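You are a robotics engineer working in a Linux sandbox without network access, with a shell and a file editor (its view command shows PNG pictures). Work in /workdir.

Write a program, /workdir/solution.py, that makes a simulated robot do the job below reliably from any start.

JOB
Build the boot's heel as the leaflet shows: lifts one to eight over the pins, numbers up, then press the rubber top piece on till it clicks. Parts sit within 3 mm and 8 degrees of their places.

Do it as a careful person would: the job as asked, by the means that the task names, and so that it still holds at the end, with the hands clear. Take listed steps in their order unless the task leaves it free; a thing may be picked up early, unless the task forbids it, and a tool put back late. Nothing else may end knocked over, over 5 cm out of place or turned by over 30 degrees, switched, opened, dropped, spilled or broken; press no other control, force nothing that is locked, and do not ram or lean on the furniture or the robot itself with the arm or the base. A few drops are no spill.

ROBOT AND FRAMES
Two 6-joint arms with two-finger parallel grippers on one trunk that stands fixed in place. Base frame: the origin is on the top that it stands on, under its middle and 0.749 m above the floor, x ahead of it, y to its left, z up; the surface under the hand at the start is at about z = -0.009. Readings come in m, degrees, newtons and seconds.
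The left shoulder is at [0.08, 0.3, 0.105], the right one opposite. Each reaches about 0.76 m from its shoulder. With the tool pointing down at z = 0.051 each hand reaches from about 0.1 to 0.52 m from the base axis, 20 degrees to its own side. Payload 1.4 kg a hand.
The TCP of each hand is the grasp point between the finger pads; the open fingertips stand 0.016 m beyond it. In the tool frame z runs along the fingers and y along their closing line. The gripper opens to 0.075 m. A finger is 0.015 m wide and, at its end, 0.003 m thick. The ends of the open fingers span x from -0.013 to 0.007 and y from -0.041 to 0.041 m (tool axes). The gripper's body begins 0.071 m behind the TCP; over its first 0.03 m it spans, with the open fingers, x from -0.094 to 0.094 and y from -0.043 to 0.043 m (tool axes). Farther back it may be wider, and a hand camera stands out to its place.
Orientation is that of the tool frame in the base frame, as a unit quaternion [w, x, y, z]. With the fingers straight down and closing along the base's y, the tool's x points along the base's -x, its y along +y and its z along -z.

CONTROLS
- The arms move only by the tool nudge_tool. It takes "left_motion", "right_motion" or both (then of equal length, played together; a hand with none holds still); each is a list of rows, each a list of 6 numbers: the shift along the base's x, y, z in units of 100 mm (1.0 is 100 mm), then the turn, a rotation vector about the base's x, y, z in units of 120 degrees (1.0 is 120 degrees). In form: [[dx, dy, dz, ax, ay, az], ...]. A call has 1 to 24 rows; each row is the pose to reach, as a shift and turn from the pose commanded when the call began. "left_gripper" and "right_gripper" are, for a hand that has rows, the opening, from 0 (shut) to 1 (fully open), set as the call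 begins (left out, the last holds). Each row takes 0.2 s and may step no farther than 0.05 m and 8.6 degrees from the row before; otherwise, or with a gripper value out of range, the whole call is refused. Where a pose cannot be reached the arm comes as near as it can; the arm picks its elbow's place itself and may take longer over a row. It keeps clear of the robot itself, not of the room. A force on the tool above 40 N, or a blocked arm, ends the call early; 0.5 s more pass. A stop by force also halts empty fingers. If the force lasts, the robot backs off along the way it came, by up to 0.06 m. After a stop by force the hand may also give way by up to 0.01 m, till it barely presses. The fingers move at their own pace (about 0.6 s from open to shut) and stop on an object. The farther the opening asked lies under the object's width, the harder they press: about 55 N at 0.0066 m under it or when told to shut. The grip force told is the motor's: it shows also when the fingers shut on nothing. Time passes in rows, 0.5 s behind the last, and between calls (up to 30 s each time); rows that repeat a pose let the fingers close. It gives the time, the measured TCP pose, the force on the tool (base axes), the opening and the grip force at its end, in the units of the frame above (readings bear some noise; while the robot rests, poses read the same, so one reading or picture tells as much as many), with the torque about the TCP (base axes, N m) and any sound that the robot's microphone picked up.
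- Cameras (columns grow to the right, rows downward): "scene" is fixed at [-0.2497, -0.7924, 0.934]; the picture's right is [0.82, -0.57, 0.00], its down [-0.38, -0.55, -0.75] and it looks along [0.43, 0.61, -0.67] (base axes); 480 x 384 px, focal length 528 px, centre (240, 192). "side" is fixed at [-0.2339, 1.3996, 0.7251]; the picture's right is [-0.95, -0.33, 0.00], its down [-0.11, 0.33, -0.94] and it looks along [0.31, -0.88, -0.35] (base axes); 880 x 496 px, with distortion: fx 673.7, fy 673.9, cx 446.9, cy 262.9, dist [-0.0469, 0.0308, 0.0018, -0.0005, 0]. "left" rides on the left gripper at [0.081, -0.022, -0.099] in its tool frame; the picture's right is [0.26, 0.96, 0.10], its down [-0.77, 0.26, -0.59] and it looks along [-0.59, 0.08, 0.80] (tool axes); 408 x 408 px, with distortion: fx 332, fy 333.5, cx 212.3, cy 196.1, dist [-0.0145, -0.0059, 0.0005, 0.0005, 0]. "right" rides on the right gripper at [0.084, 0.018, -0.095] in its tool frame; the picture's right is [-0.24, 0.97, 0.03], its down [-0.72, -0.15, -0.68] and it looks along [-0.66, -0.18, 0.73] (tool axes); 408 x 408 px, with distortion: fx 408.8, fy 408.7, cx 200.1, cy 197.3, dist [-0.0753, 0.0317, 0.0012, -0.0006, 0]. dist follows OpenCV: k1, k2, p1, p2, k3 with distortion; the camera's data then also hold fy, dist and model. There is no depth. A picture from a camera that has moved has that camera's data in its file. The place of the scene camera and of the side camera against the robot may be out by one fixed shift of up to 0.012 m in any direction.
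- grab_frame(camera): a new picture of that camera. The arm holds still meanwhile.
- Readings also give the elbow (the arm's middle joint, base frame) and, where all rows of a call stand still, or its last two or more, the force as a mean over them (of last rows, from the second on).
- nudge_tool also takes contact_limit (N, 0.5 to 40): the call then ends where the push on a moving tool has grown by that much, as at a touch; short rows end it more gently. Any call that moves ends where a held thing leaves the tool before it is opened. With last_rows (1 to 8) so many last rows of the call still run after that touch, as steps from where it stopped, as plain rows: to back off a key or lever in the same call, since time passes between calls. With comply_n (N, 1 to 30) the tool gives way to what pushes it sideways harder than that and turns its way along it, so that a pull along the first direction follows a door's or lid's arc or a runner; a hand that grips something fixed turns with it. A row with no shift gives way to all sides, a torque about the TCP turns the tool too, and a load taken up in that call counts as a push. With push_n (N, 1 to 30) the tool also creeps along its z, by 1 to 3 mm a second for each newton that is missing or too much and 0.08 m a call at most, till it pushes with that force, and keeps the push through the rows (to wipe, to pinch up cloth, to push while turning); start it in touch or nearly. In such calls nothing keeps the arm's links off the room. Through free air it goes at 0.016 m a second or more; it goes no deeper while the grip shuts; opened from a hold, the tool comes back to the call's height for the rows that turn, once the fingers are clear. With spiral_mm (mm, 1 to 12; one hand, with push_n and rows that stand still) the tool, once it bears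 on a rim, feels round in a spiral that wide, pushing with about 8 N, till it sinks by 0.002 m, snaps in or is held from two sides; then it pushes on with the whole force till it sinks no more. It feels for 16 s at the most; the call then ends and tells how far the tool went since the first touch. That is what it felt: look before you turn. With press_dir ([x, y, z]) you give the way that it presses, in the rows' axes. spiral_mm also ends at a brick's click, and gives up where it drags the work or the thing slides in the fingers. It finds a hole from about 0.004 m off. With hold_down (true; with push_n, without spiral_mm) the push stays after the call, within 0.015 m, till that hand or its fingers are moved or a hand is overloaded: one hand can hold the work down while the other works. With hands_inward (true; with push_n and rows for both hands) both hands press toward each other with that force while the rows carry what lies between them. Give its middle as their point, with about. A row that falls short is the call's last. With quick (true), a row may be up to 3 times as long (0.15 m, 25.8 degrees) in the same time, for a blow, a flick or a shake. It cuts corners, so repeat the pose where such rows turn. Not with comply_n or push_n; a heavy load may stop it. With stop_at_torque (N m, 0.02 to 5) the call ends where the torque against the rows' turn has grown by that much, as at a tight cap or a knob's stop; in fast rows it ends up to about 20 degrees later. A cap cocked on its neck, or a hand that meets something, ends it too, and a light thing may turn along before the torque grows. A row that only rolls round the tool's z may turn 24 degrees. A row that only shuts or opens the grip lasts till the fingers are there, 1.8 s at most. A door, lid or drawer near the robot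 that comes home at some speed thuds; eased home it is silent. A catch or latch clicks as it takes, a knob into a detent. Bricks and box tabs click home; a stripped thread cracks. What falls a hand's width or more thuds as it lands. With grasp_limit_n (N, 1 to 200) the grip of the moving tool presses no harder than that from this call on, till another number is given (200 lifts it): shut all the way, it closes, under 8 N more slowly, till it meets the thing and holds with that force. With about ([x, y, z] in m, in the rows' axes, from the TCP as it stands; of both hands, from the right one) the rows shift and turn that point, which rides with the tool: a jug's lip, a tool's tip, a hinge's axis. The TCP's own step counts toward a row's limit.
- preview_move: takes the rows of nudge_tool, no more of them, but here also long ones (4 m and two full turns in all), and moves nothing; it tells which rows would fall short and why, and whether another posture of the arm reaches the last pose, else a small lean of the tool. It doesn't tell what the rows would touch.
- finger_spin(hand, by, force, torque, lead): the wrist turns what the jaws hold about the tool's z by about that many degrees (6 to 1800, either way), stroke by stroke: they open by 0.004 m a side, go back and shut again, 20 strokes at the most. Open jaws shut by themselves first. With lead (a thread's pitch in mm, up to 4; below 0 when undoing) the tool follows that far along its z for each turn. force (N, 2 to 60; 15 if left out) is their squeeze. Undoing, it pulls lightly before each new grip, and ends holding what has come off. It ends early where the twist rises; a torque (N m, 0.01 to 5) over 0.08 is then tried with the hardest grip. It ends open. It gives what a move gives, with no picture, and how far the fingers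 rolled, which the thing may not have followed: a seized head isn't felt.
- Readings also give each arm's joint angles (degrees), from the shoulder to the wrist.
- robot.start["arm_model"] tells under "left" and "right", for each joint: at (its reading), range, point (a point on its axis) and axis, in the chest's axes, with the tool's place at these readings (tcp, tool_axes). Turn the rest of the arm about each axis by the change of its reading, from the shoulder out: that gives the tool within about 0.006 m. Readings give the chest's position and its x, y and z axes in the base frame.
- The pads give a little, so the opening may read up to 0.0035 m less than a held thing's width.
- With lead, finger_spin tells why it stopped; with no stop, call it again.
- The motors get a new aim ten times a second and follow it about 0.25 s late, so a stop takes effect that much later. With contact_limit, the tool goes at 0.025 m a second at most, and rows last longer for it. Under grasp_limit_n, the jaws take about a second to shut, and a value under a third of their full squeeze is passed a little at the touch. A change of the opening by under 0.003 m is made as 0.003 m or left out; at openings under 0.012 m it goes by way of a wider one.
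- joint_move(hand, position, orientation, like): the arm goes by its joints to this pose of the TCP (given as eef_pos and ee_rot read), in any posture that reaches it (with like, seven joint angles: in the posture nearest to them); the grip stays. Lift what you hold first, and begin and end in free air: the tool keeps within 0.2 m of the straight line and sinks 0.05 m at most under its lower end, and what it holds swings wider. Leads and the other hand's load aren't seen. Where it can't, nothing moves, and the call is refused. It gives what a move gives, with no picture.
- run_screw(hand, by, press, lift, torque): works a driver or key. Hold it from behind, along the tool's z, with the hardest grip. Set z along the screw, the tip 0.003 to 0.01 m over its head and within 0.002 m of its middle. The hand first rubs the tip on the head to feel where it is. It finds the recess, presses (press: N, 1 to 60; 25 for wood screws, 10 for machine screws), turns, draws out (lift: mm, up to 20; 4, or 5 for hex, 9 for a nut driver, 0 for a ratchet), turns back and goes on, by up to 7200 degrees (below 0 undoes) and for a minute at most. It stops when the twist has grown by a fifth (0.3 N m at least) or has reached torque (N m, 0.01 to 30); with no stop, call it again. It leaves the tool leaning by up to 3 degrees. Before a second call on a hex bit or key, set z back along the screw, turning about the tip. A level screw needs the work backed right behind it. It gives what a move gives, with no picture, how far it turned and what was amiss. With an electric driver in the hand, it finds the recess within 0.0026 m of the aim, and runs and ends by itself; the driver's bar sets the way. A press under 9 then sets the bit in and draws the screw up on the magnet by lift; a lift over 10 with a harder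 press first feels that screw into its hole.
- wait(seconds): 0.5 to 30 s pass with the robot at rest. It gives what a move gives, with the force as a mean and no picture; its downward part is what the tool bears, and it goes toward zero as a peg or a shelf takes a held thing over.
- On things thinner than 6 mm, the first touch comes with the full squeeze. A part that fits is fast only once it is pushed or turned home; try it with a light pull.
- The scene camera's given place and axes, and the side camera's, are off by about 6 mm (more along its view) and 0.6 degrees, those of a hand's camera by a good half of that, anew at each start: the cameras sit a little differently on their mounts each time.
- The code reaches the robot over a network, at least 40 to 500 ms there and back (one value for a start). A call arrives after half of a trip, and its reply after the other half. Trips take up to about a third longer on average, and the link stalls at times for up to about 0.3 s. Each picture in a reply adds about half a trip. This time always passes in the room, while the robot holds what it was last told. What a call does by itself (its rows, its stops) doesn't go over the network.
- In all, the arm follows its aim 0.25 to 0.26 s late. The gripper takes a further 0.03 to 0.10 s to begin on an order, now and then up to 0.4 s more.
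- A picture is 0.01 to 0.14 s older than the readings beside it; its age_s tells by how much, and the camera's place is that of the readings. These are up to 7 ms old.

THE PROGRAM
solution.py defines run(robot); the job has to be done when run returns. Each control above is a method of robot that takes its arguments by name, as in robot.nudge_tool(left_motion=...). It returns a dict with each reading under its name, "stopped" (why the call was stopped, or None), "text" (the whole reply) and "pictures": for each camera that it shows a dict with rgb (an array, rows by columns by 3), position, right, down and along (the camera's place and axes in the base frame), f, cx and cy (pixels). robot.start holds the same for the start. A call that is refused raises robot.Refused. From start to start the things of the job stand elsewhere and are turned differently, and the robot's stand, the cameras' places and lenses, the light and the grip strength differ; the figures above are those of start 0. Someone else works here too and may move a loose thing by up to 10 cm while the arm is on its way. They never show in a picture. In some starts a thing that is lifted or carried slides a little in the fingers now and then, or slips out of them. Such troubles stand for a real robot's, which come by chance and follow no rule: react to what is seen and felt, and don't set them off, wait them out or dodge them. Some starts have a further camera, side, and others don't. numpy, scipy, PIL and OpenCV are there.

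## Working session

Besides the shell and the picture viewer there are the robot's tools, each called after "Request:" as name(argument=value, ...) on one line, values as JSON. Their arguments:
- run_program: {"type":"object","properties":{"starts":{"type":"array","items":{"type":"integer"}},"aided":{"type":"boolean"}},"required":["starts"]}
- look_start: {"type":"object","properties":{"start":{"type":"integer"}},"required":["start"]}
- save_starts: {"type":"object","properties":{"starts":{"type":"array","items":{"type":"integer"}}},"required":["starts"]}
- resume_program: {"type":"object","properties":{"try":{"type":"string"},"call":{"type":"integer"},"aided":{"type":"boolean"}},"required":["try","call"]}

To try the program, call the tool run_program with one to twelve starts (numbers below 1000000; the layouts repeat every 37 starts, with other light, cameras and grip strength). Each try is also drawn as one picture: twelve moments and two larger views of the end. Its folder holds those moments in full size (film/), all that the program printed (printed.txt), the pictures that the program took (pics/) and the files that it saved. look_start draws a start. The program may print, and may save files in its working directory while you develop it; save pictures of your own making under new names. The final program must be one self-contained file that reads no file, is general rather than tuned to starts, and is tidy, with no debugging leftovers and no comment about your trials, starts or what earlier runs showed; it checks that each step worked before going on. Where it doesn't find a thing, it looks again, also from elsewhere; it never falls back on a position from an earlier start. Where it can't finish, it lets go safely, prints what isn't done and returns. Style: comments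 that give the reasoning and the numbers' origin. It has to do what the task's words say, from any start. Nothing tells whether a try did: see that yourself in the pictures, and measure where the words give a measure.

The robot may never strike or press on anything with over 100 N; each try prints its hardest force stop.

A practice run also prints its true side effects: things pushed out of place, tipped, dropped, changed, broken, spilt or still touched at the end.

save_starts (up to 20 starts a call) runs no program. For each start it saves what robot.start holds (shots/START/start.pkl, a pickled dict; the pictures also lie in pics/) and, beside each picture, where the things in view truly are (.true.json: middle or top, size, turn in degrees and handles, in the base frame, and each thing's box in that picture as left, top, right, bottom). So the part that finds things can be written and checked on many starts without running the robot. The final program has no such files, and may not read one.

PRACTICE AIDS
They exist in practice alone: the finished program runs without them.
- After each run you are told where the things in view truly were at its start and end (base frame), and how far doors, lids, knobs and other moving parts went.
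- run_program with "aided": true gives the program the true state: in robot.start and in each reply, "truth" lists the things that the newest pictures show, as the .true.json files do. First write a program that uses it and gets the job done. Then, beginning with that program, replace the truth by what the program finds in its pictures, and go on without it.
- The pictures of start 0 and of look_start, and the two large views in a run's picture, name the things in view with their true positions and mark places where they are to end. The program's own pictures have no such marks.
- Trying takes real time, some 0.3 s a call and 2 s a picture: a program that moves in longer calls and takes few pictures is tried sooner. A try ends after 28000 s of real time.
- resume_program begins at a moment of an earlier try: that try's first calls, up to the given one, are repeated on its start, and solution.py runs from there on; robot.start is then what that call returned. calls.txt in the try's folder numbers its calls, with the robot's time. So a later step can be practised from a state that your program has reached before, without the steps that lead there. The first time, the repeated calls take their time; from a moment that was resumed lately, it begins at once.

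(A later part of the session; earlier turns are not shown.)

```bash
cd /workdir; grep -n "slid off the pins\|falls short" solution.py; cat dev/src/f_job.py
```

```text
954:                raise Stopped((why or "the arm falls short").split(";")[0])
1762:            raise Trouble("it has slid off the pins")
1781:            raise Trouble("it has slid off the pins")
# ---------------------------------------------------------------------------------- the job

# `tool` is the tool's frame in the part's frame. Costs weigh one risk against another; their unit
# is that of a hand which leans by 16 degrees.
Grasp = collections.namedtuple("Grasp", "arm tool opening use cost")
# A frame at which a part is taken or set down, what each grasp costs there, and the grasps that
# the robot has been asked about.
Station = collections.namedtuple("Station", "frame costs asked")


class Moved(Trouble):
    """The part does not lie as the plan had it."""


def grip_depth(held):
    """How far the fingers reach below the top face of a part at this frame in the tool's frame."""
    return -apply(inv(held), PAD_END)[:, 2].min()


def next_try(tried, heights, sight):
    """Where the holes are likeliest to take the pins, which they do from 1.2 mm off, after the
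    part has come to rest at these offsets and heights. The camera errs more along its line of
    sight than across it, and a part that rests too high is farther off than it seemed."""
    spots, level = grid(8 * MM, 8 * MM, 0.25 * MM), np.median(heights)
    ahead = unit(sight * [1, 1, 0])
    apart = spots - sight * [1, 1, 0] / sight[2] * level * abs(level) / (abs(level) + 1.5 * MM)
    chance = (1 + (apart @ ahead / (2.2 * MM)) ** 2
              + (apart @ np.cross(UP, ahead) / (1.6 * MM)) ** 2) ** -2.5
    for spot, height in zip(tried, heights):              # a try that sank a little was close
        hint = np.interp(level - height, [MM, 1.8 * MM], [-0.85, 4])
        chance *= 1 + hint * np.exp(-(norm(spots - spot) / (1.2 * MM)) ** 4)
    return spots.reshape(-1, 3)[blur(chance, 3).argmax()]


class Job(Bench):
    """Puts the parts on, one at a time: `number` is the part in work and `arm` the arm at it."""

    HOVER = 45 * MM                       # from here the camera has a part well in view
    CLEARANCE = 14 * MM                   # the fingers come down up to 4 mm off the middle

    def __init__(self, robot):
        super().__init__(robot)
        self.number, self.arm = 1, self.arms[0]
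        self.taken_at = None              # the tool's frame when it shut on that part
        self.lost_at = None               # where to begin the search for a part
        self.failed = []                  # (grasp, frame) wherever this part has not worked out
        self.uppermost = None             # the lift that went on last

    def find_all(self):
        """Find the kit and the pins; if need be once more, with the arms farther out."""
        self.unfold()
        for reach in (0, 15):
            try:
                self.survey(reach)
                return self.measure_heel()
            except Trouble as trouble:
                print(f"Looking round: {trouble}.")
        raise Trouble("the lifts and the pins were not found")

    def measure_heel(self):
        """Look at the pins from every side that each arm can reach."""
        views = []
        for arm in self.arms[::-1]:
            for q in self.viewpoints(arm, apply(self.heel.frame, 30 * MM * UP), 0.21):
                with contextlib.suppress(Trouble):
                    self.park_other(arm)
                    self.travel(arm, q)
                    views.append(arm.look())
                    self.map.add(views[-1])
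                    self.note_lifts(views[-1], 30 * MM)
        lifts = [view.sightings for view in views]
        for reach in (14, 6, 5):
            for view, sightings in zip(views, lifts):
                pins = pin_sighting(view, self.heel.frame, self.map.scale, 0, reach)
                view.sightings = sightings + [(self.heel, pins)]
            self.map.fit(2, 30)
            self.map.fit()
        misses = [view.sightings[-1][1].misfit(view, self.heel.frame, self.map.scale)[0]
                  for view in views]      # 16 points lie along each side of a pin
        if sum(np.sum(abs(miss) < 1.5) > 20 for miss in misses) < max(len(views) / 2, 2):
            raise Trouble("the pins do not show where the heel seemed to be")

    def place_of(self, number):
        """A part's frame on the finished heel."""
        height = (number - 1) * LIFT_THICK + part_size(number)[2]
        return raised(self.heel.frame, height * self.map.scale)

    def over_pins(self, gap):
        """The part's frame with this gap between its underside and the pins' tips."""
        height = PIN_LENGTH + part_size(self.number)[2]
        return raised(self.heel.frame, height * self.map.scale + gap)

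    def height_over(self, frame):
        """How far the held part is above this frame."""
        return (self.arm.where() @ self.held)[2, 3] - frame[2, 3]

    def grasps(self, frame):
        """Ways to take the part by its edges, each with each arm: across its middle, lengthwise,
        or across it near the flat edge, which serves only to move it or to turn it over."""
        length, width, thick = part_size(self.number) * self.map.scale
        ribs, middle = self.ribs_under(frame), FLAT_EDGE * self.map.scale - length / 2
        holds = (0, 0), (2, 0), (1, middle), (3, middle), (0, 13 * MM), (2, 13 * MM)
        for (quarter, along), lean in itertools.product(holds, range(-36, 55, 6)):
            axes, lengthwise = tool_axes(quarter * 90 * DEG, lean * DEG), quarter % 2
            # A part caught by the fingers' very ends pops out, but fingers that touch the ribs
            # drag the light board. So they reach past its underside only beside the ribs, which
            # is where they shut within 30 degrees of straight across them.
            beside = ribs is not None and abs(ribs @ frame[:3, :3] @ axes[:, 1]) < 0.5
            place = [along, 0, 0] - axes @ PAD_MIDDLE
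            place[2] = (-2.5 if beside else 0.5) * MM - thick - (PAD_END @ axes[2]).min()
            use = "build" if along < MM else "turn" if (quarter, lean) == (2, 42) else "move"
            for arm in self.arms:
                yield Grasp(arm, pose(axes, place), length if lengthwise else width, use,
                            2 * lengthwise + 3 * (use != "build") + (lean / 16) ** 2)

    def effort(self, grasp, frame, height):
        """How awkward it is to bring a part down to this frame from that much higher. Grasps
        like those that have failed there count as worse."""
        arm, cost, q = grasp.arm, 0, None
        for tool in (raised(frame @ grasp.tool, height), frame @ grasp.tool):
            q = arm.aim(tool, q)
            if q is None:
                return np.inf
            slack, room = arm.slack(q) - 1.5 * DEG, self.room(arm.balls(q)).min()
            if slack <= 0 or room < -4 * MM:
                return np.inf
            cost += 3 * DEG / slack + 15 * np.exp(-room / (5 * MM))
            cost += 3 * norm(tool[:3, 3] - arm.points[0])
        for other, where in self.failed:
            if norm(change_to(where, frame) / np.repeat([20 * MM, 15 * DEG], 3)) < 1:
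                unlike = norm(grasp.tool - other.tool).sum()
                cost += 4 * abs(grasp.tool[:, 1] @ other.tool[:, 1])
                cost += 12 * (other.arm is arm) / (1 + 3 * unlike)
        return cost

    def objection(self, grasp, frame):
        """How many of the last six steps down to this frame the robot would cut short. That is
        in question only near its own body."""
        arm, q = grasp.arm, grasp.arm.solve(frame @ grasp.tool)
        if frame[0, 3] > 0.25 or q is None:
            return 0
        self.park_other(arm)
        arm.grip(grasp.opening + self.CLEARANCE)
        high, low = arm.stroke(q, 0.1, 0.05)[-1], arm.stroke(q, -7 * MM, 0.05)[-1]
        short = arm.preview(upright(arm.q), upright(q), high, low).partition("(")[0]
        return ("24" in short) * sum(str(row) in short for row in range(19, 25))

    def spots(self, arms, homes=()):
        """Free spots on the mat or at these homes: near the part, away from the camera's pole,
        and about 0.33 m from these shoulders, where a hand turns most freely."""
        others = np.array([thing.frame[:3, 3] for thing in self.parts.values()])
        ribs = [home.frame[:3, 3] - LIFT_THICK * UP for home in homes]
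        spots = np.vstack([self.bare_spots + self.map.bench * UP] + ribs)
        spots = spots[norm(spots[:, None] - others).min(1) > 0.08]
        detour = 0.3 * norm(spots - self.parts[self.number].frame[:3, 3])
        detour += np.maximum(0.22 - norm(spots), 0)
        detour += sum(abs(norm(spots - arm.points[0]) - 0.33) for arm in arms)
        return spots[np.argsort(detour)]

    def plan(self):
        """The grasp to take the part with, and the frame to lay it down at, or None to go on to
        the heel. It is laid down to tip it over, or where no grasp suits both ends of its way."""
        part, place = self.parts[self.number], self.place_of(self.number)
        grasps, yaws = list(self.grasps(part.frame)), np.arange(0, 360, 30) * DEG
        own = np.array([grasp.cost for grasp in grasps])

        def station(frame, wanted, height=self.HOVER):
            return Station(frame, np.array([self.effort(grasp, frame, height) if want else np.inf
                                            for grasp, want in zip(grasps, wanted)]), set())

        def carry(start, end, bound=np.inf):
            """The least cost from one station to another, and the grasp for it. One that the
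            robot objects to is left as a last resort, since the soft arm hangs below its aim."""
            while True:
                index = np.argmin(own + start.costs + end.costs)
                cost = (own + start.costs + end.costs)[index]
                doubtful = [stop for stop in (start, end) if index not in stop.asked]
                if cost >= bound or not doubtful:
                    return cost, grasps[index]
                doubtful[0].asked.add(index)
                doubtful[0].costs[index] += 25 * self.objection(grasps[index], doubtful[0].frame)
        here = station(part.frame, own < np.inf)
        final = [grasp.use == ("turn" if part.upturned else "build") for grasp in grasps]
        if part.upturned:                 # held 18 degrees past upright, with the hand off the mat
            tipped = pose(rot([0, -108 * DEG, 0]), 48 * MM * UP)
            ends = [station(flat_pose(spot, yaw) @ tipped, final)
                    for arm in self.arms for spot in self.spots([arm])[:12:3] for yaw in yaws]
            end = min(ends, key=lambda end: (end.costs + np.minimum(here.costs, 20)).min())
        else:
            end = station(place, final, self.over_pins(20 * MM)[2, 3] - place[2, 3])
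            # Beyond 30 degrees of lean the camera sees the part too nearly edge on to aim well.
            end.costs[:] += [30 * max(-grasp.tool[2, 0] - 0.5, 0) for grasp in grasps]
        best = *carry(here, end), end.frame if part.upturned else None
        arms = [grasps[stop.costs.argmin()].arm for stop in (here, end)]
        spots = [*self.spots(arms, self.homes)[:24:2], *self.spots(arms[:1], self.homes)[:6:2]]
        spots = [spot + UP * part_size(self.number)[2] * self.map.scale for spot in spots]
        if part.frame[2, 3] < self.map.bench + 0.06:      # it can also be turned where it lies
            spots.insert(1, part.frame[:3, 3])
        for count, spot in enumerate(spots):
            if best[0] < (14 if count == 0 else 18 + 2 * count):      # two carries cost as much
                break
            risk = 3 * (self.ribs_under(pose(place=spot)) is not None)
            further = 40 if norm(spot - part.frame[:3, 3]) else np.inf    # for yet another rest
            for yaw in yaws + yaw_of(part.frame):
                rest = station(flat_pose(spot, yaw), np.minimum(here.costs, end.costs) < best[0])
                for checked in (False, True):
                    (first, grasp), (second, _) = (carry(*leg, best[0] if checked else 0)
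                                                   for leg in ((here, rest), (rest, end)))
                    cost = first + risk + min(second, further + (own + end.costs).min())
                    if cost >= best[0]:
                        break
                else:
                    best = cost, grasp, rest.frame
        if best[0] == np.inf:
            raise Trouble("no arm can bring it to the heel")
        return best[1:]

    def observe(self, arm):
        """Take a picture, bring the map up to date, and tell whether it shows the part loose."""
        view, number, scale = arm.look(), self.number, self.map.scale

        def sighted():
            return any(thing is self.parts.get(number) for thing, _ in view.sightings)
        self.map.add(view)
        if self.stacked:                  # behind the pins, that lift's number could be misread
            view.hide(apply(self.uppermost.frame, circle(8 * MM, 6)))
        if number not in self.parts:      # the leaflet has drawings of the parts
            view.hide(apply(self.leaflet @ pose(rot([0, LEAFLET_LEAN, 0])),
                            [[0, y, z] for y in (-0.2, 0.2) for z in (0.03, 0.3)]))
        self.note_lifts(view)
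        if number != TOP and not sighted():
            self.note_upturned_lift(view, number)
        thing = self.parts.get(number)
        if thing and (thing.tilt > DEG or not sighted()):     # the outline shows in shadow too
            spread = [3 * MM + thing.leeway / 3] * 3 + [DEG + 2 * thing.tilt] * 2 + [4 * DEG]
            frame = fit_part(view, thing.frame, scale, number, spread)
            if outline_support(view, frame, scale, number) > 0.75:
                view.sightings.append((thing, part_sighting(view, frame, scale, number)))
        if number == TOP and not sighted():
            self.note_top_piece(view)
        self.map.fit(2, 30)
        self.refit([view])
        if sighted():
            upturned = shows_underside(view, self.parts[number].frame, scale, number)
            if upturned is not None:
                self.parts[number].upturned = upturned
        return sighted()

    def search(self):
        """Look where the part was last, then all over the bench, and once it is found, from
        two more sides."""
        def around(point):
            stops = [(arm, q) for arm in self.arms for q in self.viewpoints(arm, point, 0.24)]
            return sorted(stops, key=lambda stop: stop[0] is not self.arm)

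        def shows_from(arm, q):
            with contextlib.suppress(Trouble):
                self.park_other(arm)
                self.arm = arm
                self.travel(arm, q, OPEN)
                return self.observe(arm)
        stops = [(arm, q) for arm in self.arms for reach in (0, 25) for q in sweep_postures(reach)
                 if self.room(arm.balls(q, arm.TIPS)).min() > 20 * MM]
        if self.lost_at is not None:
            over = [(arm, q) for arm, q in stops
< truncated lines 269-278 >
...    arm, planned = grasp.arm, copy.copy(self.parts[self.number])
        self.arm, self.lost_at, arm.clicked = arm, planned.frame[:3, 3], False
        self.park_other(arm)
        self.travel(arm, arm.aim(raised(planned.frame @ grasp.tool, self.HOVER)), OPEN)
        for near in (False, True):
            if not self.observe(arm):
                del self.parts[self.number]
                raise Moved("it is no longer where it was")
            part = self.parts[self.number]
            change = change_to(part.frame, planned.frame)
            if (norm(change[:3]) > (4 if near else 12) * MM or norm(change[3:]) > 10 * DEG
                    or part.upturned != planned.upturned):
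                raise Moved("it lies otherwise than before")
            if not near:
                planned = copy.copy(part)
                arm.grip(grasp.opening + self.CLEARANCE)
                arm.land(raised(part.frame @ grasp.tool, 16 * MM), MM)
        # Away from the boards the map's heights are less sure, so the fingers feel for the mat.
        feel = self.ribs_under(part.frame) is None and part.frame[2, 3] < self.map.bench + 0.017
        touched = arm.lower((part.frame @ grasp.tool)[2, 3] - 5 * MM * feel) and feel
        if grip_depth(inv(arm.where()) @ part.frame) < (0 if feel else 3 * MM):
            raise Trouble("the fingers do not get down beside it")
        arm.grip(0)
        del self.parts[self.number]
        if not -MM < grasp.opening - arm.read("width") < GIVE:
            raise Trouble("the fingers did not shut on its edges")
        self.taken_at = arm.where()
        self.held = inv(self.taken_at) @ part.frame
        if touched:
            past = grip_depth(self.held) - part_size(self.number)[2] * self.map.scale
            self.held = self.held @ pose(place=-past * UP)
        arm.rise(self.HOVER + 10 * MM * feel)
        self.rise_clear()
        self.see_held(self.held[:3, 2] if touched else None)

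    def see_held(self, sure=None):
        """Measure how the part sits in the fingers. Gives the view, with the part masked out.
        One picture hardly tells the part's distance, so unless the part has slid, it keeps its
        place along the line of sight, or along another `sure` direction."""
        arm, number, scale = self.arm, self.number, np.full(3, self.map.scale)
        view, across = arm.look(), abs(self.held[1, :2]).argmax()
        if number == TOP:                 # rubber squashes, to 1.5 mm more than the opening reads
            scale[across] = min((view.width + 1.5 * MM) / part_size(TOP)[across], scale[across])
        self.map.add(view)
        view.hide_hand(self.map.mount(arm), PAD_HULL)
        sure = unit(((self.held - arm.mount)[:3, 3] if sure is None else sure) * [1, 0, 1])
        axes = view.tool[:3, :3] @ np.c_[sure, [0, 1, 0], np.cross(sure, [0, 1, 0])]

        def fit(shift, pitch, give):
            guess = nudged(view.tool @ self.held, np.r_[axes[:, 2] * shift, axes[:, 1] * pitch])
            spread = [give, 2 * MM, 2 * MM, 0.3 * DEG, 3 * DEG, 0.1 * DEG]
            for reaches in (5, 4, 3), (14, 9, 5, 4, 3):
                frame = fit_part(view, guess, scale, number, spread, axes, reaches)
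                yield outline_support(view, frame, scale, number) - 0.15 * (give > MM), frame
        fits = list(fit(0, 0, 0.01 * MM))
        if max(support for support, _ in fits) < 0.75:
            for shift, pitch in itertools.product((-6, -2, 2, 6), (-10, 0, 10)):
                fits += fit(shift * MM, pitch * DEG, 1.5 * MM)
        support, frame = max(fits, key=lambda fit: fit[0])
        if support < 0.4:
            raise Trouble("it does not sit well in the fingers")
        self.held = inv(view.tool) @ frame
        if grip_depth(self.held) < 1.5 * MM:
            raise Trouble("it is about to slip from the fingers")
        view.hide_hand(self.map.mount(arm))
        outline = part_outline(number)[0]
        view.hide(apply(frame, np.vstack([outline, outline - UP * part_size(number)[2]]) * scale))
        return view

    def lay_down(self, tool, drop=0):
        """Let go of the part with the tool at this frame, from where it settles by `drop`."""
        arm = self.arm
        self.travel(arm, arm.aim(raised(tool, self.HOVER)))
        arm.land(raised(tool, 12 * MM), 1.5 * MM)
        arm.rise(tool[2, 3] + 1.5 * MM - arm.where()[2, 3], 3 * MM)
        arm.grip(arm.read("width") + 20 * MM)
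        rest, self.held, self.lost_at = tool @ self.held, None, tool[:3, 3]
        arm.rise(self.HOVER)
        if rest[2, 2] > 0.9:
            self.parts[self.number] = self.lying_at(raised(rest, -drop), 2 * MM)
            self.observe(arm)

    def note_heel(self, view, shift=np.zeros(3)):
        """Tie a view to the heel by what shows of the pins and of the uppermost lift. `shift`
        tells where these are to be sought, if not where the map has them."""
        scale, lift, covered = self.map.scale, self.uppermost, self.stacked * LIFT_THICK
        for moved, reach in ((pose(place=shift), 4 if self.stacked else 9), (np.eye(4), 3)):
            view.sightings = []
            if covered < PIN_LENGTH - 5 * MM:
                pins = pin_sighting(view, moved @ self.heel.frame, scale, covered, reach + 1)
                view.sightings.append((self.heel, pins))
            if self.stacked:
                edges = part_sighting(view, moved @ lift.frame, scale, self.stacked, reach)
                view.sightings.append((lift, edges))
            self.map.fit(1, 30)
            self.map.fit(2)

    def approach(self):
        """Carry the part to over the heel, so high and so far beyond it that the uppermost
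        lift's number shows under its near edge."""
        arm, camera = self.arm, (inv(self.held) @ self.arm.mount)[:3, 3]
        gap = 22 * MM + max(self.stacked - 2, 0) * LIFT_THICK
        hidden = max(45 * MM - (norm(camera[:2]) - 28 * MM) * 55 * MM / camera[2], 0)
        for beyond in (hidden * bool(self.stacked), 0):
            frame = self.over_pins(20 * MM) @ pose(place=-beyond * unit(camera * [1, 1, 0]))
            q = arm.aim(frame @ inv(self.held))
            if q is not None:
                q = arm.stroke(q, gap - 20 * MM, 10 * MM)[-1]
                if self.room(arm.balls(q)).min() > 10 * MM:
                    break
        self.travel(arm, q)
        view = self.see_held()
        if self.stacked:
            match, shift = find_number(view, self.uppermost.frame, self.map.scale, self.stacked)
            if match > NUMBER_MATCH:
                self.note_heel(view, shift)

    def line_up(self, aside):
        """Hold the part just over the pins, or that far aside; gives how far aside it got. One
        picture shows both, so the arm's errors cancel."""
        arm, unread = self.arm, np.zeros(6)       # what the picture shows and the readings do not
        for _ in range(4):
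            goal = nudged(self.over_pins(6 * MM) @ inv(self.held), np.r_[aside, 0, 0, 0] - unread)
            arm.land(goal)
            view = self.see_held()
            self.note_heel(view)
            unread = change_to(view.tool, arm.where())
            reached = (view.tool @ self.held - self.heel.frame)[:3, 3] * [1, 1, 0]
            if norm(reached - aside) < 0.65 * MM:
                break
        return reached

    def set_on_pins(self):
        """Set the part down and jiggle it, again and again, till its holes take the pins. The
        command goes 13 mm beyond their tips, which gives about 4 N; feeling round under a harder
        push would bend the soft wrist and turn the part in the fingers."""
        arm, aside, tried, heights = self.arm, np.zeros(3), [], []
        self.approach()
        for _ in range(10):
            tried.append(self.line_up(aside))
            arm.sink(min(19 * MM, self.height_over(self.place_of(self.number)) + MM))
            if self.is_on_pins(max(np.median(heights or 0), 0)):
                return
            heights.append(self.height_over(self.over_pins(0)))
            for radius in (4, 7, 10):
                arm.jiggle(radius * MM)
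                if self.is_on_pins(heights[-1]):
                    return
            sight = (arm.where() @ (self.held - arm.mount))[:3, 3]
            aside = next_try(np.array(tried), np.array(heights), sight)
            arm.rise(-self.height_over(self.over_pins(25 * MM)), 4 * MM)
        raise Trouble("its holes do not find the pins")

    def is_on_pins(self, tips):
        """Whether the part has sunk below the pins' tips, which were felt at this height. The
        top piece sinks by about 2.5 mm before its sockets bind; a lift slides on freely."""
        view, depth = self.see_held(), tips - self.height_over(self.over_pins(0))
        frame = view.tool @ self.held
        if norm((frame - self.heel.frame)[:2, 3]) > 10 * MM:
            raise Trouble("it has slid off the pins")
        if self.number == TOP:
            return depth > 1.7 * MM
        return depth > 6 * MM or (depth > 3 * MM and pins_in_holes(view, frame, self.map.scale))

    def thread(self):
        """Bring a lift down the pins, till it or the fingers are just over the stack."""
        self.set_on_pins()
        past = max(grip_depth(self.held) - LIFT_THICK, 0)
        self.arm.rise(min(past + MM - self.height_over(self.place_of(self.number)), 0), 4 * MM)
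        self.let_go()

    def press_on(self):
        """Set the top piece on the pins and press it. Where the fingers' ends bear on the lift
        below, or the bending wrist prises it up, the shut fingertips then press on its middle."""
        self.set_on_pins()
        arm, place = self.arm, self.place_of(TOP)
        arm.press(8, 16, 24)              # a push fit takes 5 to 25 N
        if not arm.clicked and norm((arm.where() @ self.held - place)[:3, 3]) > 6 * MM:
            raise Trouble("it has slid off the pins")
        self.let_go()
        if not arm.clicked:
            self.press_with_tips()

    def press_with_tips(self):
        """Press with whichever hand stands most upright there; a leaning one slides off."""
        place = self.place_of(TOP)
        pokes = [grasp._replace(tool=pose(axes, -min(PAD_END @ axes.T, key=UP.dot)))
                 for grasp in self.grasps(place) for axes in [grasp.tool[:3, :3]]]
        poke = min(pokes, key=lambda poke: 2 * poke.cost + self.effort(poke, place, 30 * MM))
        arm = self.arm = poke.arm
        self.park_other(arm)
        self.travel(arm, arm.aim(raised(place @ poke.tool, 30 * MM)), 0)
        arm.land(raised(place @ poke.tool, 14 * MM), MM)
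        arm.clicked = False
        arm.sink(16 * MM)
        arm.press(10, 20, 30, 30)
        arm.rise(self.HOVER)
        arm.grip(OPEN)

    def let_go(self):
        self.held = None
        self.arm.grip(OPEN)
        self.arm.rise(self.HOVER)

    def rise_clear(self):
        """Go straight up till the hand may move sideways; it stays some 12 mm under its command."""
        place = self.map.true_tool(self.arm, self.arm.q)[:3, 3]
        at_heel = norm((place - self.heel.frame[:3, 3])[:2]) < 0.06
        height = (self.heel.frame[2, 3] + 0.105 if at_heel else self.map.bench + 0.06) - place[2]
        if height > 0:
            self.arm.rise(height)

    def lies_home(self):
        """Look whether the part lies in its place on the heel, and if so book it."""
        view, place, scale = self.arm.look(), self.place_of(self.number), self.map.scale
        self.map.add(view)
        self.rise_clear()
        if self.number == TOP:
            frame = fit_part(view, place, scale, TOP, [MM, MM, MM, DEG / 2, DEG / 2, 3 * DEG])
            if self.arm.clicked and outline_support(view, frame, scale, TOP) > 0.6:
                self.stacked = TOP
        else:
            match, shift = find_number(view, place, scale, self.number, 3 * MM)
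            if match > NUMBER_MATCH:
                self.stacked = self.number
                self.uppermost = Thing(place, self.number * LIFT_THICK, heel=self.heel)
                self.note_heel(view, shift)
        return self.stacked == self.number

    def check_heel(self):
        """Whether the part lies home, as seen from where the hand is or from another side."""
        if self.lies_home():
            return True
        for q in self.viewpoints(self.arm, self.place_of(self.number)[:3, 3], 0.2):
            with contextlib.suppress(Trouble):
                self.travel(self.arm, q)
                if self.lies_home():
                    return True
        return False

    def recover(self):
        """Get the hand empty and clear; a part that it still holds goes back where it lay."""
        arm = self.arm
        if self.held is not None:
            with contextlib.suppress(Trouble):
                arm.grip(0)
                if arm.read("width") > part_size(self.number)[1] * self.map.scale - GIVE:
                    self.rise_clear()
                    self.lay_down(self.taken_at)
            self.lost_at = arm.where()[:3, 3]
        with contextlib.suppress(Trouble):
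            self.let_go()
            arm.relax()                   # a move that fell short has taken the command with it

    def put_on(self, number):
        """Get one part onto the heel, beginning anew whenever a step has not worked."""
        self.number, self.lost_at, self.failed = number, None, []
        for _ in range(15):
            if number not in self.parts:
                self.search()
            grasp, rest = self.plan()
            where = self.parts[number].frame
            try:
                self.take(grasp)
                where = self.place_of(number) if rest is None else rest
                if rest is None:
                    self.lost_at = where[:3, 3]
                    (self.press_on if number == TOP else self.thread)()
                else:
                    past = max(grip_depth(self.held) - part_size(number)[2], 0)
                    self.lay_down(raised(rest @ inv(self.held), past), past)
            except Trouble as trouble:
                print(f"Part {number}: {trouble}.")
                if not isinstance(trouble, Moved):
                    self.failed.append((grasp, where))
                self.recover()
            if norm((self.lost_at - self.heel.frame[:3, 3])[:2]) < 0.04 and self.check_heel():
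                return
        raise Trouble("fifteen attempts have failed")


def run(robot):
    job = Job(robot)
    try:
        job.find_all()
        for number in range(1, TOP + 1):
            job.put_on(number)
        print("The heel is built: eight lifts, and the top piece has clicked home.")
    except (Trouble, robot.Refused) as trouble:
        if job.held is not None:
            job.recover()
        names = [f"lift {number}" for number in range(job.stacked + 1, TOP)] + ["the top piece"]
        print(f"Stopped at {names[0]}: {trouble}. Not on the heel: {', '.join(names)}.")
    with contextlib.suppress(Trouble):
        job.park_other(None)
```

```bash
cd /workdir; cut -c1-170 runs/037_start2062/calls.txt | head -20; wc -l runs/037_start2062/calls.txt; ls runs/037_start2062/pics | grep png | tr '\n' ' '
```

```text
1 5.4 s nudge_tool
2 7.2 s nudge_tool
3 12.6 s nudge_tool
4 14.3 s nudge_tool
5 15.9 s nudge_tool
6 16.0 s grab_frame
7 17.6 s nudge_tool
8 17.7 s grab_frame
9 19.3 s nudge_tool
10 19.4 s grab_frame
11 21.0 s nudge_tool
12 21.1 s grab_frame
13 22.7 s nudge_tool
14 22.8 s grab_frame
15 24.4 s nudge_tool
16 24.5 s grab_frame
17 26.1 s nudge_tool
18 26.2 s grab_frame
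19 31.6 s nudge_tool
20 34.4 s nudge_tool
833 runs/037_start2062/calls.txt
000_left.png 000_right.png 000_scene.png 000_side.png 008_left.png 011_left.png 013_left.png 015_left.png 018_left.png 020_left.png 022_left.png 026_left.png 028_left.png 031_left.png 033_left.png 035_left.png 038_left.png 040_left.png 045_right.png 048_right.png 050_right.png 052_right.png 055_right.png 057_right.png 059_right.png 063_right.png 065_right.png 068_right.png 070_right.png 072_right.png 075_right.png 077_right.png 083_right.png 086_right.png 090_right.png 099_left.png 103_left.png 106_left.png 117_right.png 122_right.png 127_right.png 130_right.png 135_right.png 141_right.png 149_right.png 155_right.png 157_right.png 160_right.png 162_right.png 164_right.png 174_right.png 182_right.png 184_right.png 198_right.png 212_left.png 218_left.png 225_left.png 228_left.png 234_left.png 238_left.png 240_left.png 245_left.png 270_left.png 278_left.png 282_left.png 292_left.png 297_left.png 302_left.png 311_left.png 314_left.png 322_left.png 324_left.png 326_left.png 328_left.png 330_left.png 336_left.png 338_left.png 342_left.png 369_left.png 373_left.png 378_left.png 386_left.png 391_left.png 396_left.png 404_left.png 407_left.png 412_left.png 414_left.png 419_left.png 425_left.png 429_left.png 433_left.png 438_left.png 444_left.png 446_left.png 448_left.png 452_left.png 460_right.png 467_right.png 471_right.png 474_right.png 480_right.png 487_right.png 490_right.png 498_right.png 500_right.png 502_right.png 504_right.png 506_right.png 509_right.png 511_right.png 522_right.png 540_right.png 546_right.png 551_right.png 560_right.png 570_left.png 573_left.png 581_left.png 584_left.png 587_left.png 589_left.png 593_left.png 602_right.png 605_right.png 609_right.png 612_right.png 619_right.png 627_right.png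 630_right.png 634_right.png 636_right.png 640_right.png 644_right.png 647_right.png 650_right.png 656_left.png 660_left.png 664_left.png 667_left.png 692_left.png 700_left.png 708_left.png 715_left.png 720_left.png 723_left.png 731_left.png 734_left.png 739_left.png 743_left.png 745_left.png 747_left.png 749_left.png 753_left.png 765_left.png 772_left.png 778_left.png 786_left.png 791_left.png 795_left.png 803_left.png 806_left.png 814_left.png 816_left.png 820_left.png 824_left.png 831_left.png 836_left.png 839_left.png 844_left.png 846_left.png 850_left.png 854_left.png 859_left.png 867_left.png 870_left.png 877_left.png 883_left.png 885_left.png 892_left.png 
```

Request:
run_program(starts=[2035,2036,2038,2044,2049,2052,2053,2054,2056,2063,2069,2070])

```text
start 2035: the program ran to its end; ended at 734 s after 380 calls; force stops 0; side effects: none; picture: runs/038_start2035/film.png
truly, at the start (base frame, m): heel lift middle [0.218, -0.31, 0.011], turned 93.0 degrees; heel lift middle [0.338, 0.285, 0.011], turned 59.0 degrees; heel lift middle [0.321, -0.249, 0.011], turned -119.0 degrees; heel lift middle [0.303, 0.211, 0.011], turned 60.0 degrees; heel lift middle [0.378, 0.176, 0.011], turned 69.0 degrees; heel lift middle [0.293, -0.335, 0.011], turned -110.0 degrees; heel lift middle [0.411, 0.256, 0.011], turned 55.0 degrees; heel lift middle [0.234, -0.238, 0.011], turned 54.0 degrees; rubber top piece middle [0.153, 0.173, -0.004], turned 57.0 degrees; ribbed board middle [0.362, 0.234, 0.0], turned -111.0 degrees; ribbed board middle [0.265, -0.286, 0.0], turned -103.0 degrees; sneaker middle [0.55, -0.458, 0.038], turned 57.0 degrees; heel leaflet middle [0.568, -0.099, 0.122], turned -113.0 degrees; sealed cement tin middle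 [0.795, 0.199, 0.058], turned 54.0 degrees
truly, at the end (base frame, m): heel lift middle [0.312, 0.033, 0.115], turned -101.0 degrees; heel lift middle [0.312, 0.033, 0.121], turned -101.0 degrees; heel lift middle [0.312, 0.032, 0.127], turned -101.0 degrees; heel lift middle [0.312, 0.031, 0.132], turned -101.0 degrees; heel lift middle [0.311, 0.03, 0.138], turned -99.0 degrees; heel lift middle [0.311, 0.029, 0.144], turned -101.0 degrees; heel lift middle [0.311, 0.028, 0.149], turned -102.0 degrees; heel lift middle [0.311, 0.028, 0.155], turned -101.0 degrees; rubber top piece middle [0.311, 0.027, 0.163], turned -100.0 degrees; sneaker middle [0.55, -0.458, 0.038], turned 57.0 degrees
The heel is built: eight lifts, and the top piece has clicked home.

start 2036: the program ran to its end; ended at 1057 s after 511 calls; force stops 0; side effects: none; picture: runs/038_start2036/film.png
truly, at the start (base frame, m): heel lift middle [0.268, -0.3, 0.018], turned 129.0 degrees; heel lift middle [0.368, 0.244, 0.018], turned -122.0 degrees; heel lift middle [0.18, -0.389, 0.018], turned -135.0 degrees; heel lift middle [0.177, -0.309, 0.018], turned 107.0 degrees; heel lift middle [0.334, 0.163, 0.018], turned -115.0 degrees; heel lift middle [0.419, 0.127, 0.018], turned -105.0 degrees; heel lift middle [0.443, 0.201, 0.018], turned 55.0 degrees; heel lift middle [0.265, -0.39, 0.018], turned -78.0 degrees; rubber top piece middle [0.163, 0.247, 0.004], turned -55.0 degrees; ribbed board middle [0.389, 0.184, 0.007], turned -110.0 degrees; ribbed board middle [0.22, -0.345, 0.007], turned -88.0 degrees; sneaker middle [0.633, -0.414, 0.047], turned 33.0 degrees; sealed cement tin middle [0.706, 0.231, 0.063], turned -42.0 degrees; heel leaflet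 middle [0.664, -0.055, 0.127], turned -89.0 degrees
truly, at the end (base frame, m): heel lift middle [0.285, 0.01, 0.126], turned -92.0 degrees; heel lift middle [0.286, 0.008, 0.132], turned -92.0 degrees; heel lift middle [0.285, 0.008, 0.138], turned -91.0 degrees; heel lift middle [0.286, 0.007, 0.144], turned -91.0 degrees; heel lift middle [0.286, 0.007, 0.149], turned -91.0 degrees; heel lift middle [0.286, 0.005, 0.155], turned -93.0 degrees; heel lift middle [0.286, 0.005, 0.161], turned -92.0 degrees; heel lift middle [0.285, 0.004, 0.167], turned -91.0 degrees; rubber top piece middle [0.285, 0.003, 0.175], turned -90.0 degrees
The heel is built: eight lifts, and the top piece has clicked home.

start 2038: the program ran to its end; ended at 959 s after 418 calls; force stops 0; side effects: none; picture: runs/038_start2038/film.png
truly, at the start (base frame, m): heel lift middle [0.251, -0.217, 0.014], turned -85.0 degrees; heel lift middle [0.411, 0.201, 0.014], turned 70.0 degrees; heel lift middle [0.341, 0.314, 0.014], turned 58.0 degrees; heel lift middle [0.34, -0.131, 0.014], turned -90.0 degrees; heel lift middle [0.321, 0.232, 0.014], turned -88.0 degrees; heel lift middle [0.343, -0.22, 0.014], turned -98.0 degrees; heel lift middle [0.251, -0.134, 0.014], turned -85.0 degrees; heel lift middle [0.437, 0.289, 0.014], turned 73.0 degrees; rubber top piece middle [0.277, 0.515, 0.0], turned 4.0 degrees; ribbed board middle [0.382, 0.259, 0.003], turned -106.0 degrees; ribbed board middle [0.298, -0.179, 0.003], turned -89.0 degrees; heel leaflet middle [0.639, 0.112, 0.123], turned -79.0 degrees; sealed cement tin middle [0.649, 0.509, 0.059], turned -9.0 degrees; sneaker middle [0.722, -0.255, 0.044], turned 47.0 degrees
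truly, at the end (base frame, m): heel lift middle [0.302, 0.105, 0.123], turned -78.0 degrees; heel lift middle [0.303, 0.104, 0.129], turned -79.0 degrees; heel lift middle [0.303, 0.103, 0.135], turned -78.0 degrees; heel lift middle [0.303, 0.102, 0.141], turned -78.0 degrees; heel lift middle [0.303, 0.101, 0.147], turned -80.0 degrees; heel lift middle [0.303, 0.101, 0.153], turned -78.0 degrees; heel lift middle [0.303, 0.1, 0.158], turned -78.0 degrees; heel lift middle [0.304, 0.099, 0.164], turned -79.0 degrees; rubber top piece middle [0.304, 0.098, 0.173], turned -80.0 degrees
The heel is built: eight lifts, and the top piece has clicked home.

start 2044: the program ran to its end; ended at 1534 s after 748 calls; force stops 0; side effects: none; picture: runs/038_start2044/film.png
truly, at the start (base frame, m): heel lift middle [0.234, 0.139, 0.011], turned 106.0 degrees; heel lift middle [0.294, -0.323, 0.011], turned -87.0 degrees; heel lift middle [0.195, -0.39, 0.011], turned 64.0 degrees; heel lift middle [0.147, 0.21, 0.011], turned 94.0 degrees; heel lift middle [0.157, 0.123, 0.011], turned -77.0 degrees; heel lift middle [0.272, -0.406, 0.011], turned -81.0 degrees; heel lift middle [0.227, 0.221, 0.011], turned -81.0 degrees; heel lift middle [0.206, -0.321, 0.011], turned 85.0 degrees; rubber top piece middle [0.199, 0.426, -0.004], turned 91.0 degrees; ribbed board middle [0.242, -0.366, 0.0], turned -99.0 degrees; ribbed board middle [0.191, 0.172, 0.0], turned -82.0 degrees; sealed cement tin middle [0.689, 0.384, 0.056], turned -12.0 degrees; sneaker middle [0.714, -0.439, 0.039], turned 107.0 degrees; heel leaflet middle [0.67, -0.038, 0.126], turned -74.0 degrees
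truly, at the end (base frame, m): heel lift middle [0.317, 0.004, 0.115], turned -82.0 degrees; heel lift middle [0.318, 0.003, 0.12], turned -82.0 degrees; heel lift middle [0.318, 0.002, 0.126], turned -83.0 degrees; heel lift middle [0.318, 0.002, 0.131], turned -84.0 degrees; heel lift middle [0.318, 0.0, 0.137], turned -83.0 degrees; heel lift middle [0.318, 0.0, 0.143], turned -81.0 degrees; heel lift middle [0.318, -0.001, 0.148], turned -83.0 degrees; heel lift middle [0.318, -0.001, 0.154], turned -83.0 degrees; rubber top piece middle [0.318, -0.002, 0.162], turned -80.0 degrees; ribbed board middle [0.239, -0.374, 0.0], turned -101.0 degrees
Part 2: it has slid off the pins.
Part 3: it lies otherwise than before.
The heel is built: eight lifts, and the top piece has clicked home.

start 2049: the program ran to its end; ended at 1254 s after 861 calls; force stops 0; side effects: none; picture: runs/038_start2049/film.png
truly, at the start (base frame, m): heel lift middle [0.41, -0.395, 0.019], turned 174.0 degrees; heel lift middle [0.078, 0.085, 0.019], turned 145.0 degrees; heel lift middle [0.199, 0.084, 0.019], turned 121.0 degrees; heel lift middle [0.133, 0.027, 0.019], turned -23.0 degrees; heel lift middle [0.362, -0.286, 0.019], turned -10.0 degrees; heel lift middle [0.44, -0.317, 0.019], turned -35.0 degrees; heel lift middle [0.334, -0.369, 0.019], turned 154.0 degrees; heel lift middle [0.145, 0.149, 0.019], turned -56.0 degrees; rubber top piece middle [0.016, -0.171, 0.003], turned 171.0 degrees; ribbed board middle [0.383, -0.342, 0.008], turned -24.0 degrees; sealed cement tin middle [0.333, 0.487, 0.059], turned 86.0 degrees; heel leaflet middle [0.514, 0.142, 0.134], turned -46.0 degrees; ribbed board middle [0.14, 0.083, 0.008], turned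 -48.0 degrees
truly, at the end (base frame, m): heel lift middle [0.214, -0.021, 0.121], turned -47.0 degrees; heel lift middle [0.214, -0.022, 0.126], turned -47.0 degrees; heel lift middle [0.215, -0.023, 0.131], turned -47.0 degrees; heel lift middle [0.216, -0.023, 0.137], turned -47.0 degrees; heel lift middle [0.216, -0.024, 0.142], turned -48.0 degrees; heel lift middle [0.217, -0.024, 0.148], turned -47.0 degrees; heel lift middle [0.217, -0.025, 0.154], turned -47.0 degrees; heel lift middle [0.218, -0.025, 0.159], turned -47.0 degrees; rubber top piece middle [0.218, -0.026, 0.167], turned -47.0 degrees; sealed cement tin middle [0.333, 0.487, 0.059], turned 86.0 degrees
Part 9: the hand does not get there.
Part 9: the arm falls short.
The heel is built: eight lifts, and the top piece has clicked home.

start 2052: the program ran to its end; ended at 928 s after 463 calls; force stops 0; side effects: none; picture: runs/038_start2052/film.png
truly, at the start (base frame, m): heel lift middle [0.283, 0.258, 0.016], turned -77.0 degrees; heel lift middle [0.377, 0.179, 0.016], turned 79.0 degrees; heel lift middle [0.355, -0.21, 0.016], turned -59.0 degrees; heel lift middle [0.425, -0.25, 0.016], turned 50.0 degrees; heel lift middle [0.302, 0.164, 0.016], turned -105.0 degrees; heel lift middle [0.468, -0.161, 0.016], turned -106.0 degrees; heel lift middle [0.393, -0.136, 0.016], turned 69.0 degrees; heel lift middle [0.368, 0.27, 0.016], turned -85.0 degrees; rubber top piece middle [0.115, 0.19, 0.001], turned 36.0 degrees; ribbed board middle [0.334, 0.216, 0.005], turned -78.0 degrees; ribbed board middle [0.415, -0.189, 0.005], turned -112.0 degrees; sealed cement tin middle [0.645, 0.267, 0.057], turned 10.0 degrees; sneaker middle [0.641, -0.427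, 0.046], turned 77.0 degrees; heel leaflet middle [0.647, -0.023, 0.126], turned -84.0 degrees
truly, at the end (base frame, m): heel lift middle [0.278, 0.015, 0.125], turned -89.0 degrees; heel lift middle [0.278, 0.014, 0.131], turned -89.0 degrees; heel lift middle [0.278, 0.013, 0.136], turned -88.0 degrees; heel lift middle [0.278, 0.012, 0.142], turned -89.0 degrees; heel lift middle [0.278, 0.011, 0.148], turned -88.0 degrees; heel lift middle [0.278, 0.01, 0.154], turned -89.0 degrees; heel lift middle [0.278, 0.009, 0.16], turned -87.0 degrees; heel lift middle [0.278, 0.009, 0.166], turned -89.0 degrees; rubber top piece middle [0.278, 0.008, 0.174], turned -89.0 degrees
The heel is built: eight lifts, and the top piece has clicked home.

start 2053: the program ran to its end; ended at 892 s after 493 calls; force stops 0; side effects: none; picture: runs/038_start2053/film.png
truly, at the start (base frame, m): heel lift middle [0.312, -0.36, 0.013], turned -56.0 degrees; heel lift middle [0.154, 0.163, 0.013], turned -96.0 degrees; heel lift middle [0.251, 0.093, 0.013], turned 93.0 degrees; heel lift middle [0.408, -0.295, 0.013], turned 73.0 degrees; heel lift middle [0.174, 0.073, 0.013], turned -68.0 degrees; heel lift middle [0.403, -0.374, 0.013], turned -68.0 degrees; heel lift middle [0.238, 0.181, 0.013], turned -73.0 degrees; heel lift middle [0.328, -0.288, 0.013], turned 56.0 degrees; rubber top piece middle [0.123, -0.088, -0.002], turned 1.0 degrees; ribbed board middle [0.366, -0.326, 0.002], turned -98.0 degrees; sealed cement tin middle [0.434, 0.453, 0.061], turned 96.0 degrees; ribbed board middle [0.203, 0.127, 0.002], turned -75.0 degrees; heel leaflet middle [0.57, 0.084, 0.135], turned -60.0 degrees
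truly, at the end (base frame, m): heel lift middle [0.269, -0.025, 0.121], turned -54.0 degrees; heel lift middle [0.27, -0.026, 0.126], turned -55.0 degrees; heel lift middle [0.27, -0.026, 0.132], turned -56.0 degrees; heel lift middle [0.271, -0.027, 0.138], turned -55.0 degrees; heel lift middle [0.272, -0.028, 0.144], turned -55.0 degrees; heel lift middle [0.272, -0.028, 0.149], turned -55.0 degrees; heel lift middle [0.272, -0.029, 0.155], turned -56.0 degrees; heel lift middle [0.273, -0.03, 0.161], turned -57.0 degrees; rubber top piece middle [0.273, -0.03, 0.169], turned -56.0 degrees; sealed cement tin middle [0.434, 0.453, 0.061], turned 96.0 degrees; ribbed board middle [0.368, -0.33, 0.002], turned -108.0 degrees
Part 8: it is no longer where it was.
The heel is built: eight lifts, and the top piece has clicked home.

start 2054: the program ran to its end; ended at 850 s after 497 calls; force stops 0; side effects: none; picture: runs/038_start2054/film.png
truly, at the start (base frame, m): heel lift middle [0.222, -0.377, 0.017], turned 99.0 degrees; heel lift middle [0.344, 0.241, 0.017], turned 94.0 degrees; heel lift middle [0.445, 0.171, 0.017], turned 127.0 degrees; heel lift middle [0.324, -0.298, 0.017], turned -113.0 degrees; heel lift middle [0.359, 0.151, 0.017], turned 101.0 degrees; heel lift middle [0.318, -0.374, 0.017], turned -110.0 degrees; heel lift middle [0.231, -0.288, 0.017], turned -96.0 degrees; heel lift middle [0.43, 0.254, 0.017], turned -102.0 degrees; rubber top piece middle [0.155, 0.255, 0.002], turned -141.0 degrees; ribbed board middle [0.394, 0.204, 0.006], turned -78.0 degrees; ribbed board middle [0.272, -0.335, 0.006], turned -94.0 degrees; heel leaflet middle [0.618, -0.09, 0.121], turned -84.0 degrees; sealed cement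 tin middle [0.693, 0.265, 0.061], turned -44.0 degrees; sneaker middle [0.808, -0.446, 0.044], turned 81.0 degrees
truly, at the end (base frame, m): heel lift middle [0.317, -0.018, 0.12], turned -83.0 degrees; heel lift middle [0.317, -0.018, 0.126], turned -83.0 degrees; heel lift middle [0.317, -0.02, 0.131], turned -83.0 degrees; heel lift middle [0.317, -0.02, 0.137], turned -83.0 degrees; heel lift middle [0.317, -0.021, 0.142], turned -83.0 degrees; heel lift middle [0.317, -0.022, 0.148], turned -83.0 degrees; heel lift middle [0.317, -0.023, 0.154], turned -82.0 degrees; heel lift middle [0.317, -0.024, 0.159], turned -82.0 degrees; rubber top piece middle [0.317, -0.024, 0.167], turned -83.0 degrees; ribbed board middle [0.272, -0.335, 0.006], turned -94.0 degrees
The heel is built: eight lifts, and the top piece has clicked home.

start 2056: the program ran to its end; ended at 1213 s after 605 calls; force stops 0; side effects: none; picture: runs/038_start2056/film.png
truly, at the start (base frame, m): heel lift middle [0.201, -0.093, 0.009], turned 46.0 degrees; heel lift middle [0.236, 0.403, 0.009], turned 91.0 degrees; heel lift middle [0.243, 0.489, 0.009], turned 82.0 degrees; heel lift middle [0.312, -0.053, 0.009], turned 44.0 degrees; heel lift middle [0.326, 0.404, 0.009], turned -121.0 degrees; heel lift middle [0.281, -0.141, 0.009], turned 72.0 degrees; heel lift middle [0.233, -0.019, 0.009], turned -136.0 degrees; heel lift middle [0.329, 0.488, 0.009], turned -102.0 degrees; rubber top piece middle [0.46, 0.638, -0.005], turned 160.0 degrees; sneaker middle [0.568, -0.307, 0.037], turned 106.0 degrees; ribbed board middle [0.282, 0.447, -0.001], turned -94.0 degrees; ribbed board middle [0.257, -0.079, -0.001], turned -114.0 degrees
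truly, at the end (base frame, m): heel lift middle [0.356, 0.256, 0.116], turned -102.0 degrees; heel lift middle [0.356, 0.256, 0.121], turned -102.0 degrees; heel lift middle [0.356, 0.255, 0.127], turned -102.0 degrees; heel lift middle [0.355, 0.254, 0.133], turned -102.0 degrees; heel lift middle [0.355, 0.253, 0.138], turned -102.0 degrees; heel lift middle [0.355, 0.252, 0.144], turned -102.0 degrees; heel lift middle [0.355, 0.252, 0.15], turned -103.0 degrees; heel lift middle [0.354, 0.251, 0.155], turned -102.0 degrees; rubber top piece middle [0.355, 0.25, 0.164], turned -103.0 degrees; ribbed board middle [0.284, 0.455, -0.001], turned -93.0 degrees
The heel is built: eight lifts, and the top piece has clicked home.

start 2063: the program ran to its end; ended at 790 s after 449 calls; force stops 0; side effects: none; picture: runs/038_start2063/film.png
truly, at the start (base frame, m): heel lift middle [0.437, -0.591, 0.012], turned -66.0 degrees; heel lift middle [0.329, -0.07, 0.012], turned -114.0 degrees; heel lift middle [0.237, -0.063, 0.012], turned -102.0 degrees; heel lift middle [0.507, -0.489, 0.012], turned -79.0 degrees; heel lift middle [0.239, 0.019, 0.012], turned 84.0 degrees; heel lift middle [0.527, -0.572, 0.012], turned -81.0 degrees; heel lift middle [0.333, 0.015, 0.012], turned -98.0 degrees; heel lift middle [0.427, -0.524, 0.012], turned 94.0 degrees; rubber top piece middle [0.503, -0.145, -0.003], turned 125.0 degrees; sealed cement tin middle [0.536, 0.29, 0.053], turned 75.0 degrees; ribbed board middle [0.284, -0.028, 0.001], turned -93.0 degrees; ribbed board middle [0.477, -0.544, 0.001], turned -77.0 degrees; heel leaflet middle [0.667, -0.059, 0.135], turned -51.0 degrees
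truly, at the end (base frame, m): heel lift middle [0.347, -0.209, 0.12], turned -55.0 degrees; heel lift middle [0.347, -0.209, 0.126], turned -54.0 degrees; heel lift middle [0.348, -0.209, 0.132], turned -55.0 degrees; heel lift middle [0.348, -0.21, 0.138], turned -55.0 degrees; heel lift middle [0.349, -0.211, 0.144], turned -55.0 degrees; heel lift middle [0.35, -0.212, 0.15], turned -55.0 degrees; heel lift middle [0.35, -0.213, 0.155], turned -55.0 degrees; heel lift middle [0.351, -0.213, 0.161], turned -55.0 degrees; rubber top piece middle [0.351, -0.214, 0.17], turned -55.0 degrees; ribbed board middle [0.478, -0.547, 0.001], turned -77.0 degrees
The heel is built: eight lifts, and the top piece has clicked home.

start 2069: the program ran to its end; ended at 822 s after 432 calls; force stops 0; side effects: none; picture: runs/038_start2069/film.png
truly, at the start (base frame, m): heel lift middle [0.296, -0.242, 0.018], turned -82.0 degrees; heel lift middle [0.255, 0.339, 0.018], turned 54.0 degrees; heel lift middle [0.393, -0.247, 0.018], turned -118.0 degrees; heel lift middle [0.392, -0.153, 0.018], turned 93.0 degrees; heel lift middle [0.238, 0.267, 0.018], turned -107.0 degrees; heel lift middle [0.319, 0.234, 0.018], turned -96.0 degrees; heel lift middle [0.306, -0.157, 0.018], turned -75.0 degrees; heel lift middle [0.35, 0.315, 0.018], turned -103.0 degrees; rubber top piece middle [0.461, 0.261, 0.003], turned -108.0 degrees; ribbed board middle [0.293, 0.287, 0.007], turned -108.0 degrees; ribbed board middle [0.344, -0.203, 0.007], turned -93.0 degrees; sneaker middle [0.689, -0.438, 0.048], turned 105.0 degrees; heel leaflet middle [0.621, 0.004, 0.138], turned -87.0 degrees; sealed cement tin middle [0.763, 0.395, 0.063], turned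 52.0 degrees
truly, at the end (base frame, m): heel lift middle [0.311, 0.093, 0.12], turned -94.0 degrees; heel lift middle [0.311, 0.093, 0.126], turned -93.0 degrees; heel lift middle [0.312, 0.092, 0.131], turned -94.0 degrees; heel lift middle [0.311, 0.09, 0.137], turned -94.0 degrees; heel lift middle [0.311, 0.09, 0.142], turned -94.0 degrees; heel lift middle [0.311, 0.089, 0.148], turned -94.0 degrees; heel lift middle [0.311, 0.088, 0.153], turned -94.0 degrees; heel lift middle [0.311, 0.087, 0.159], turned -93.0 degrees; rubber top piece middle [0.311, 0.087, 0.167], turned -93.0 degrees
The heel is built: eight lifts, and the top piece has clicked home.

start 2070: the program ran to its end; ended at 810 s after 470 calls; force stops 0; side effects: none; picture: runs/038_start2070/film.png
truly, at the start (base frame, m): heel lift middle [0.394, -0.277, 0.011], turned -120.0 degrees; heel lift middle [0.183, 0.207, 0.011], turned 79.0 degrees; heel lift middle [0.249, 0.119, 0.011], turned 84.0 degrees; heel lift middle [0.279, -0.308, 0.011], turned -108.0 degrees; heel lift middle [0.177, 0.138, 0.011], turned -102.0 degrees; heel lift middle [0.353, -0.344, 0.011], turned -125.0 degrees; heel lift middle [0.324, -0.236, 0.011], turned -120.0 degrees; heel lift middle [0.262, 0.198, 0.011], turned 72.0 degrees; rubber top piece middle [0.384, 0.205, -0.003], turned -126.0 degrees; ribbed board middle [0.337, -0.295, 0.0], turned -119.0 degrees; ribbed board middle [0.22, 0.166, 0.0], turned -96.0 degrees; sealed cement tin middle [0.674, 0.392, 0.054], turned 53.0 degrees; sneaker middle [0.706, -0.356, 0.038], turned 65.0 degrees; heel leaflet middle [0.669, 0.034, 0.135], turned -84.0 degrees
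truly, at the end (base frame, m): heel lift middle [0.331, 0.044, 0.116], turned -80.0 degrees; heel lift middle [0.331, 0.044, 0.121], turned -80.0 degrees; heel lift middle [0.332, 0.043, 0.127], turned -81.0 degrees; heel lift middle [0.332, 0.042, 0.132], turned -81.0 degrees; heel lift middle [0.332, 0.042, 0.138], turned -81.0 degrees; heel lift middle [0.332, 0.04, 0.144], turned -81.0 degrees; heel lift middle [0.332, 0.04, 0.149], turned -81.0 degrees; heel lift middle [0.332, 0.039, 0.155], turned -82.0 degrees; rubber top piece middle [0.332, 0.038, 0.163], turned -82.0 degrees
The heel is built: eight lifts, and the top piece has clicked home.
```

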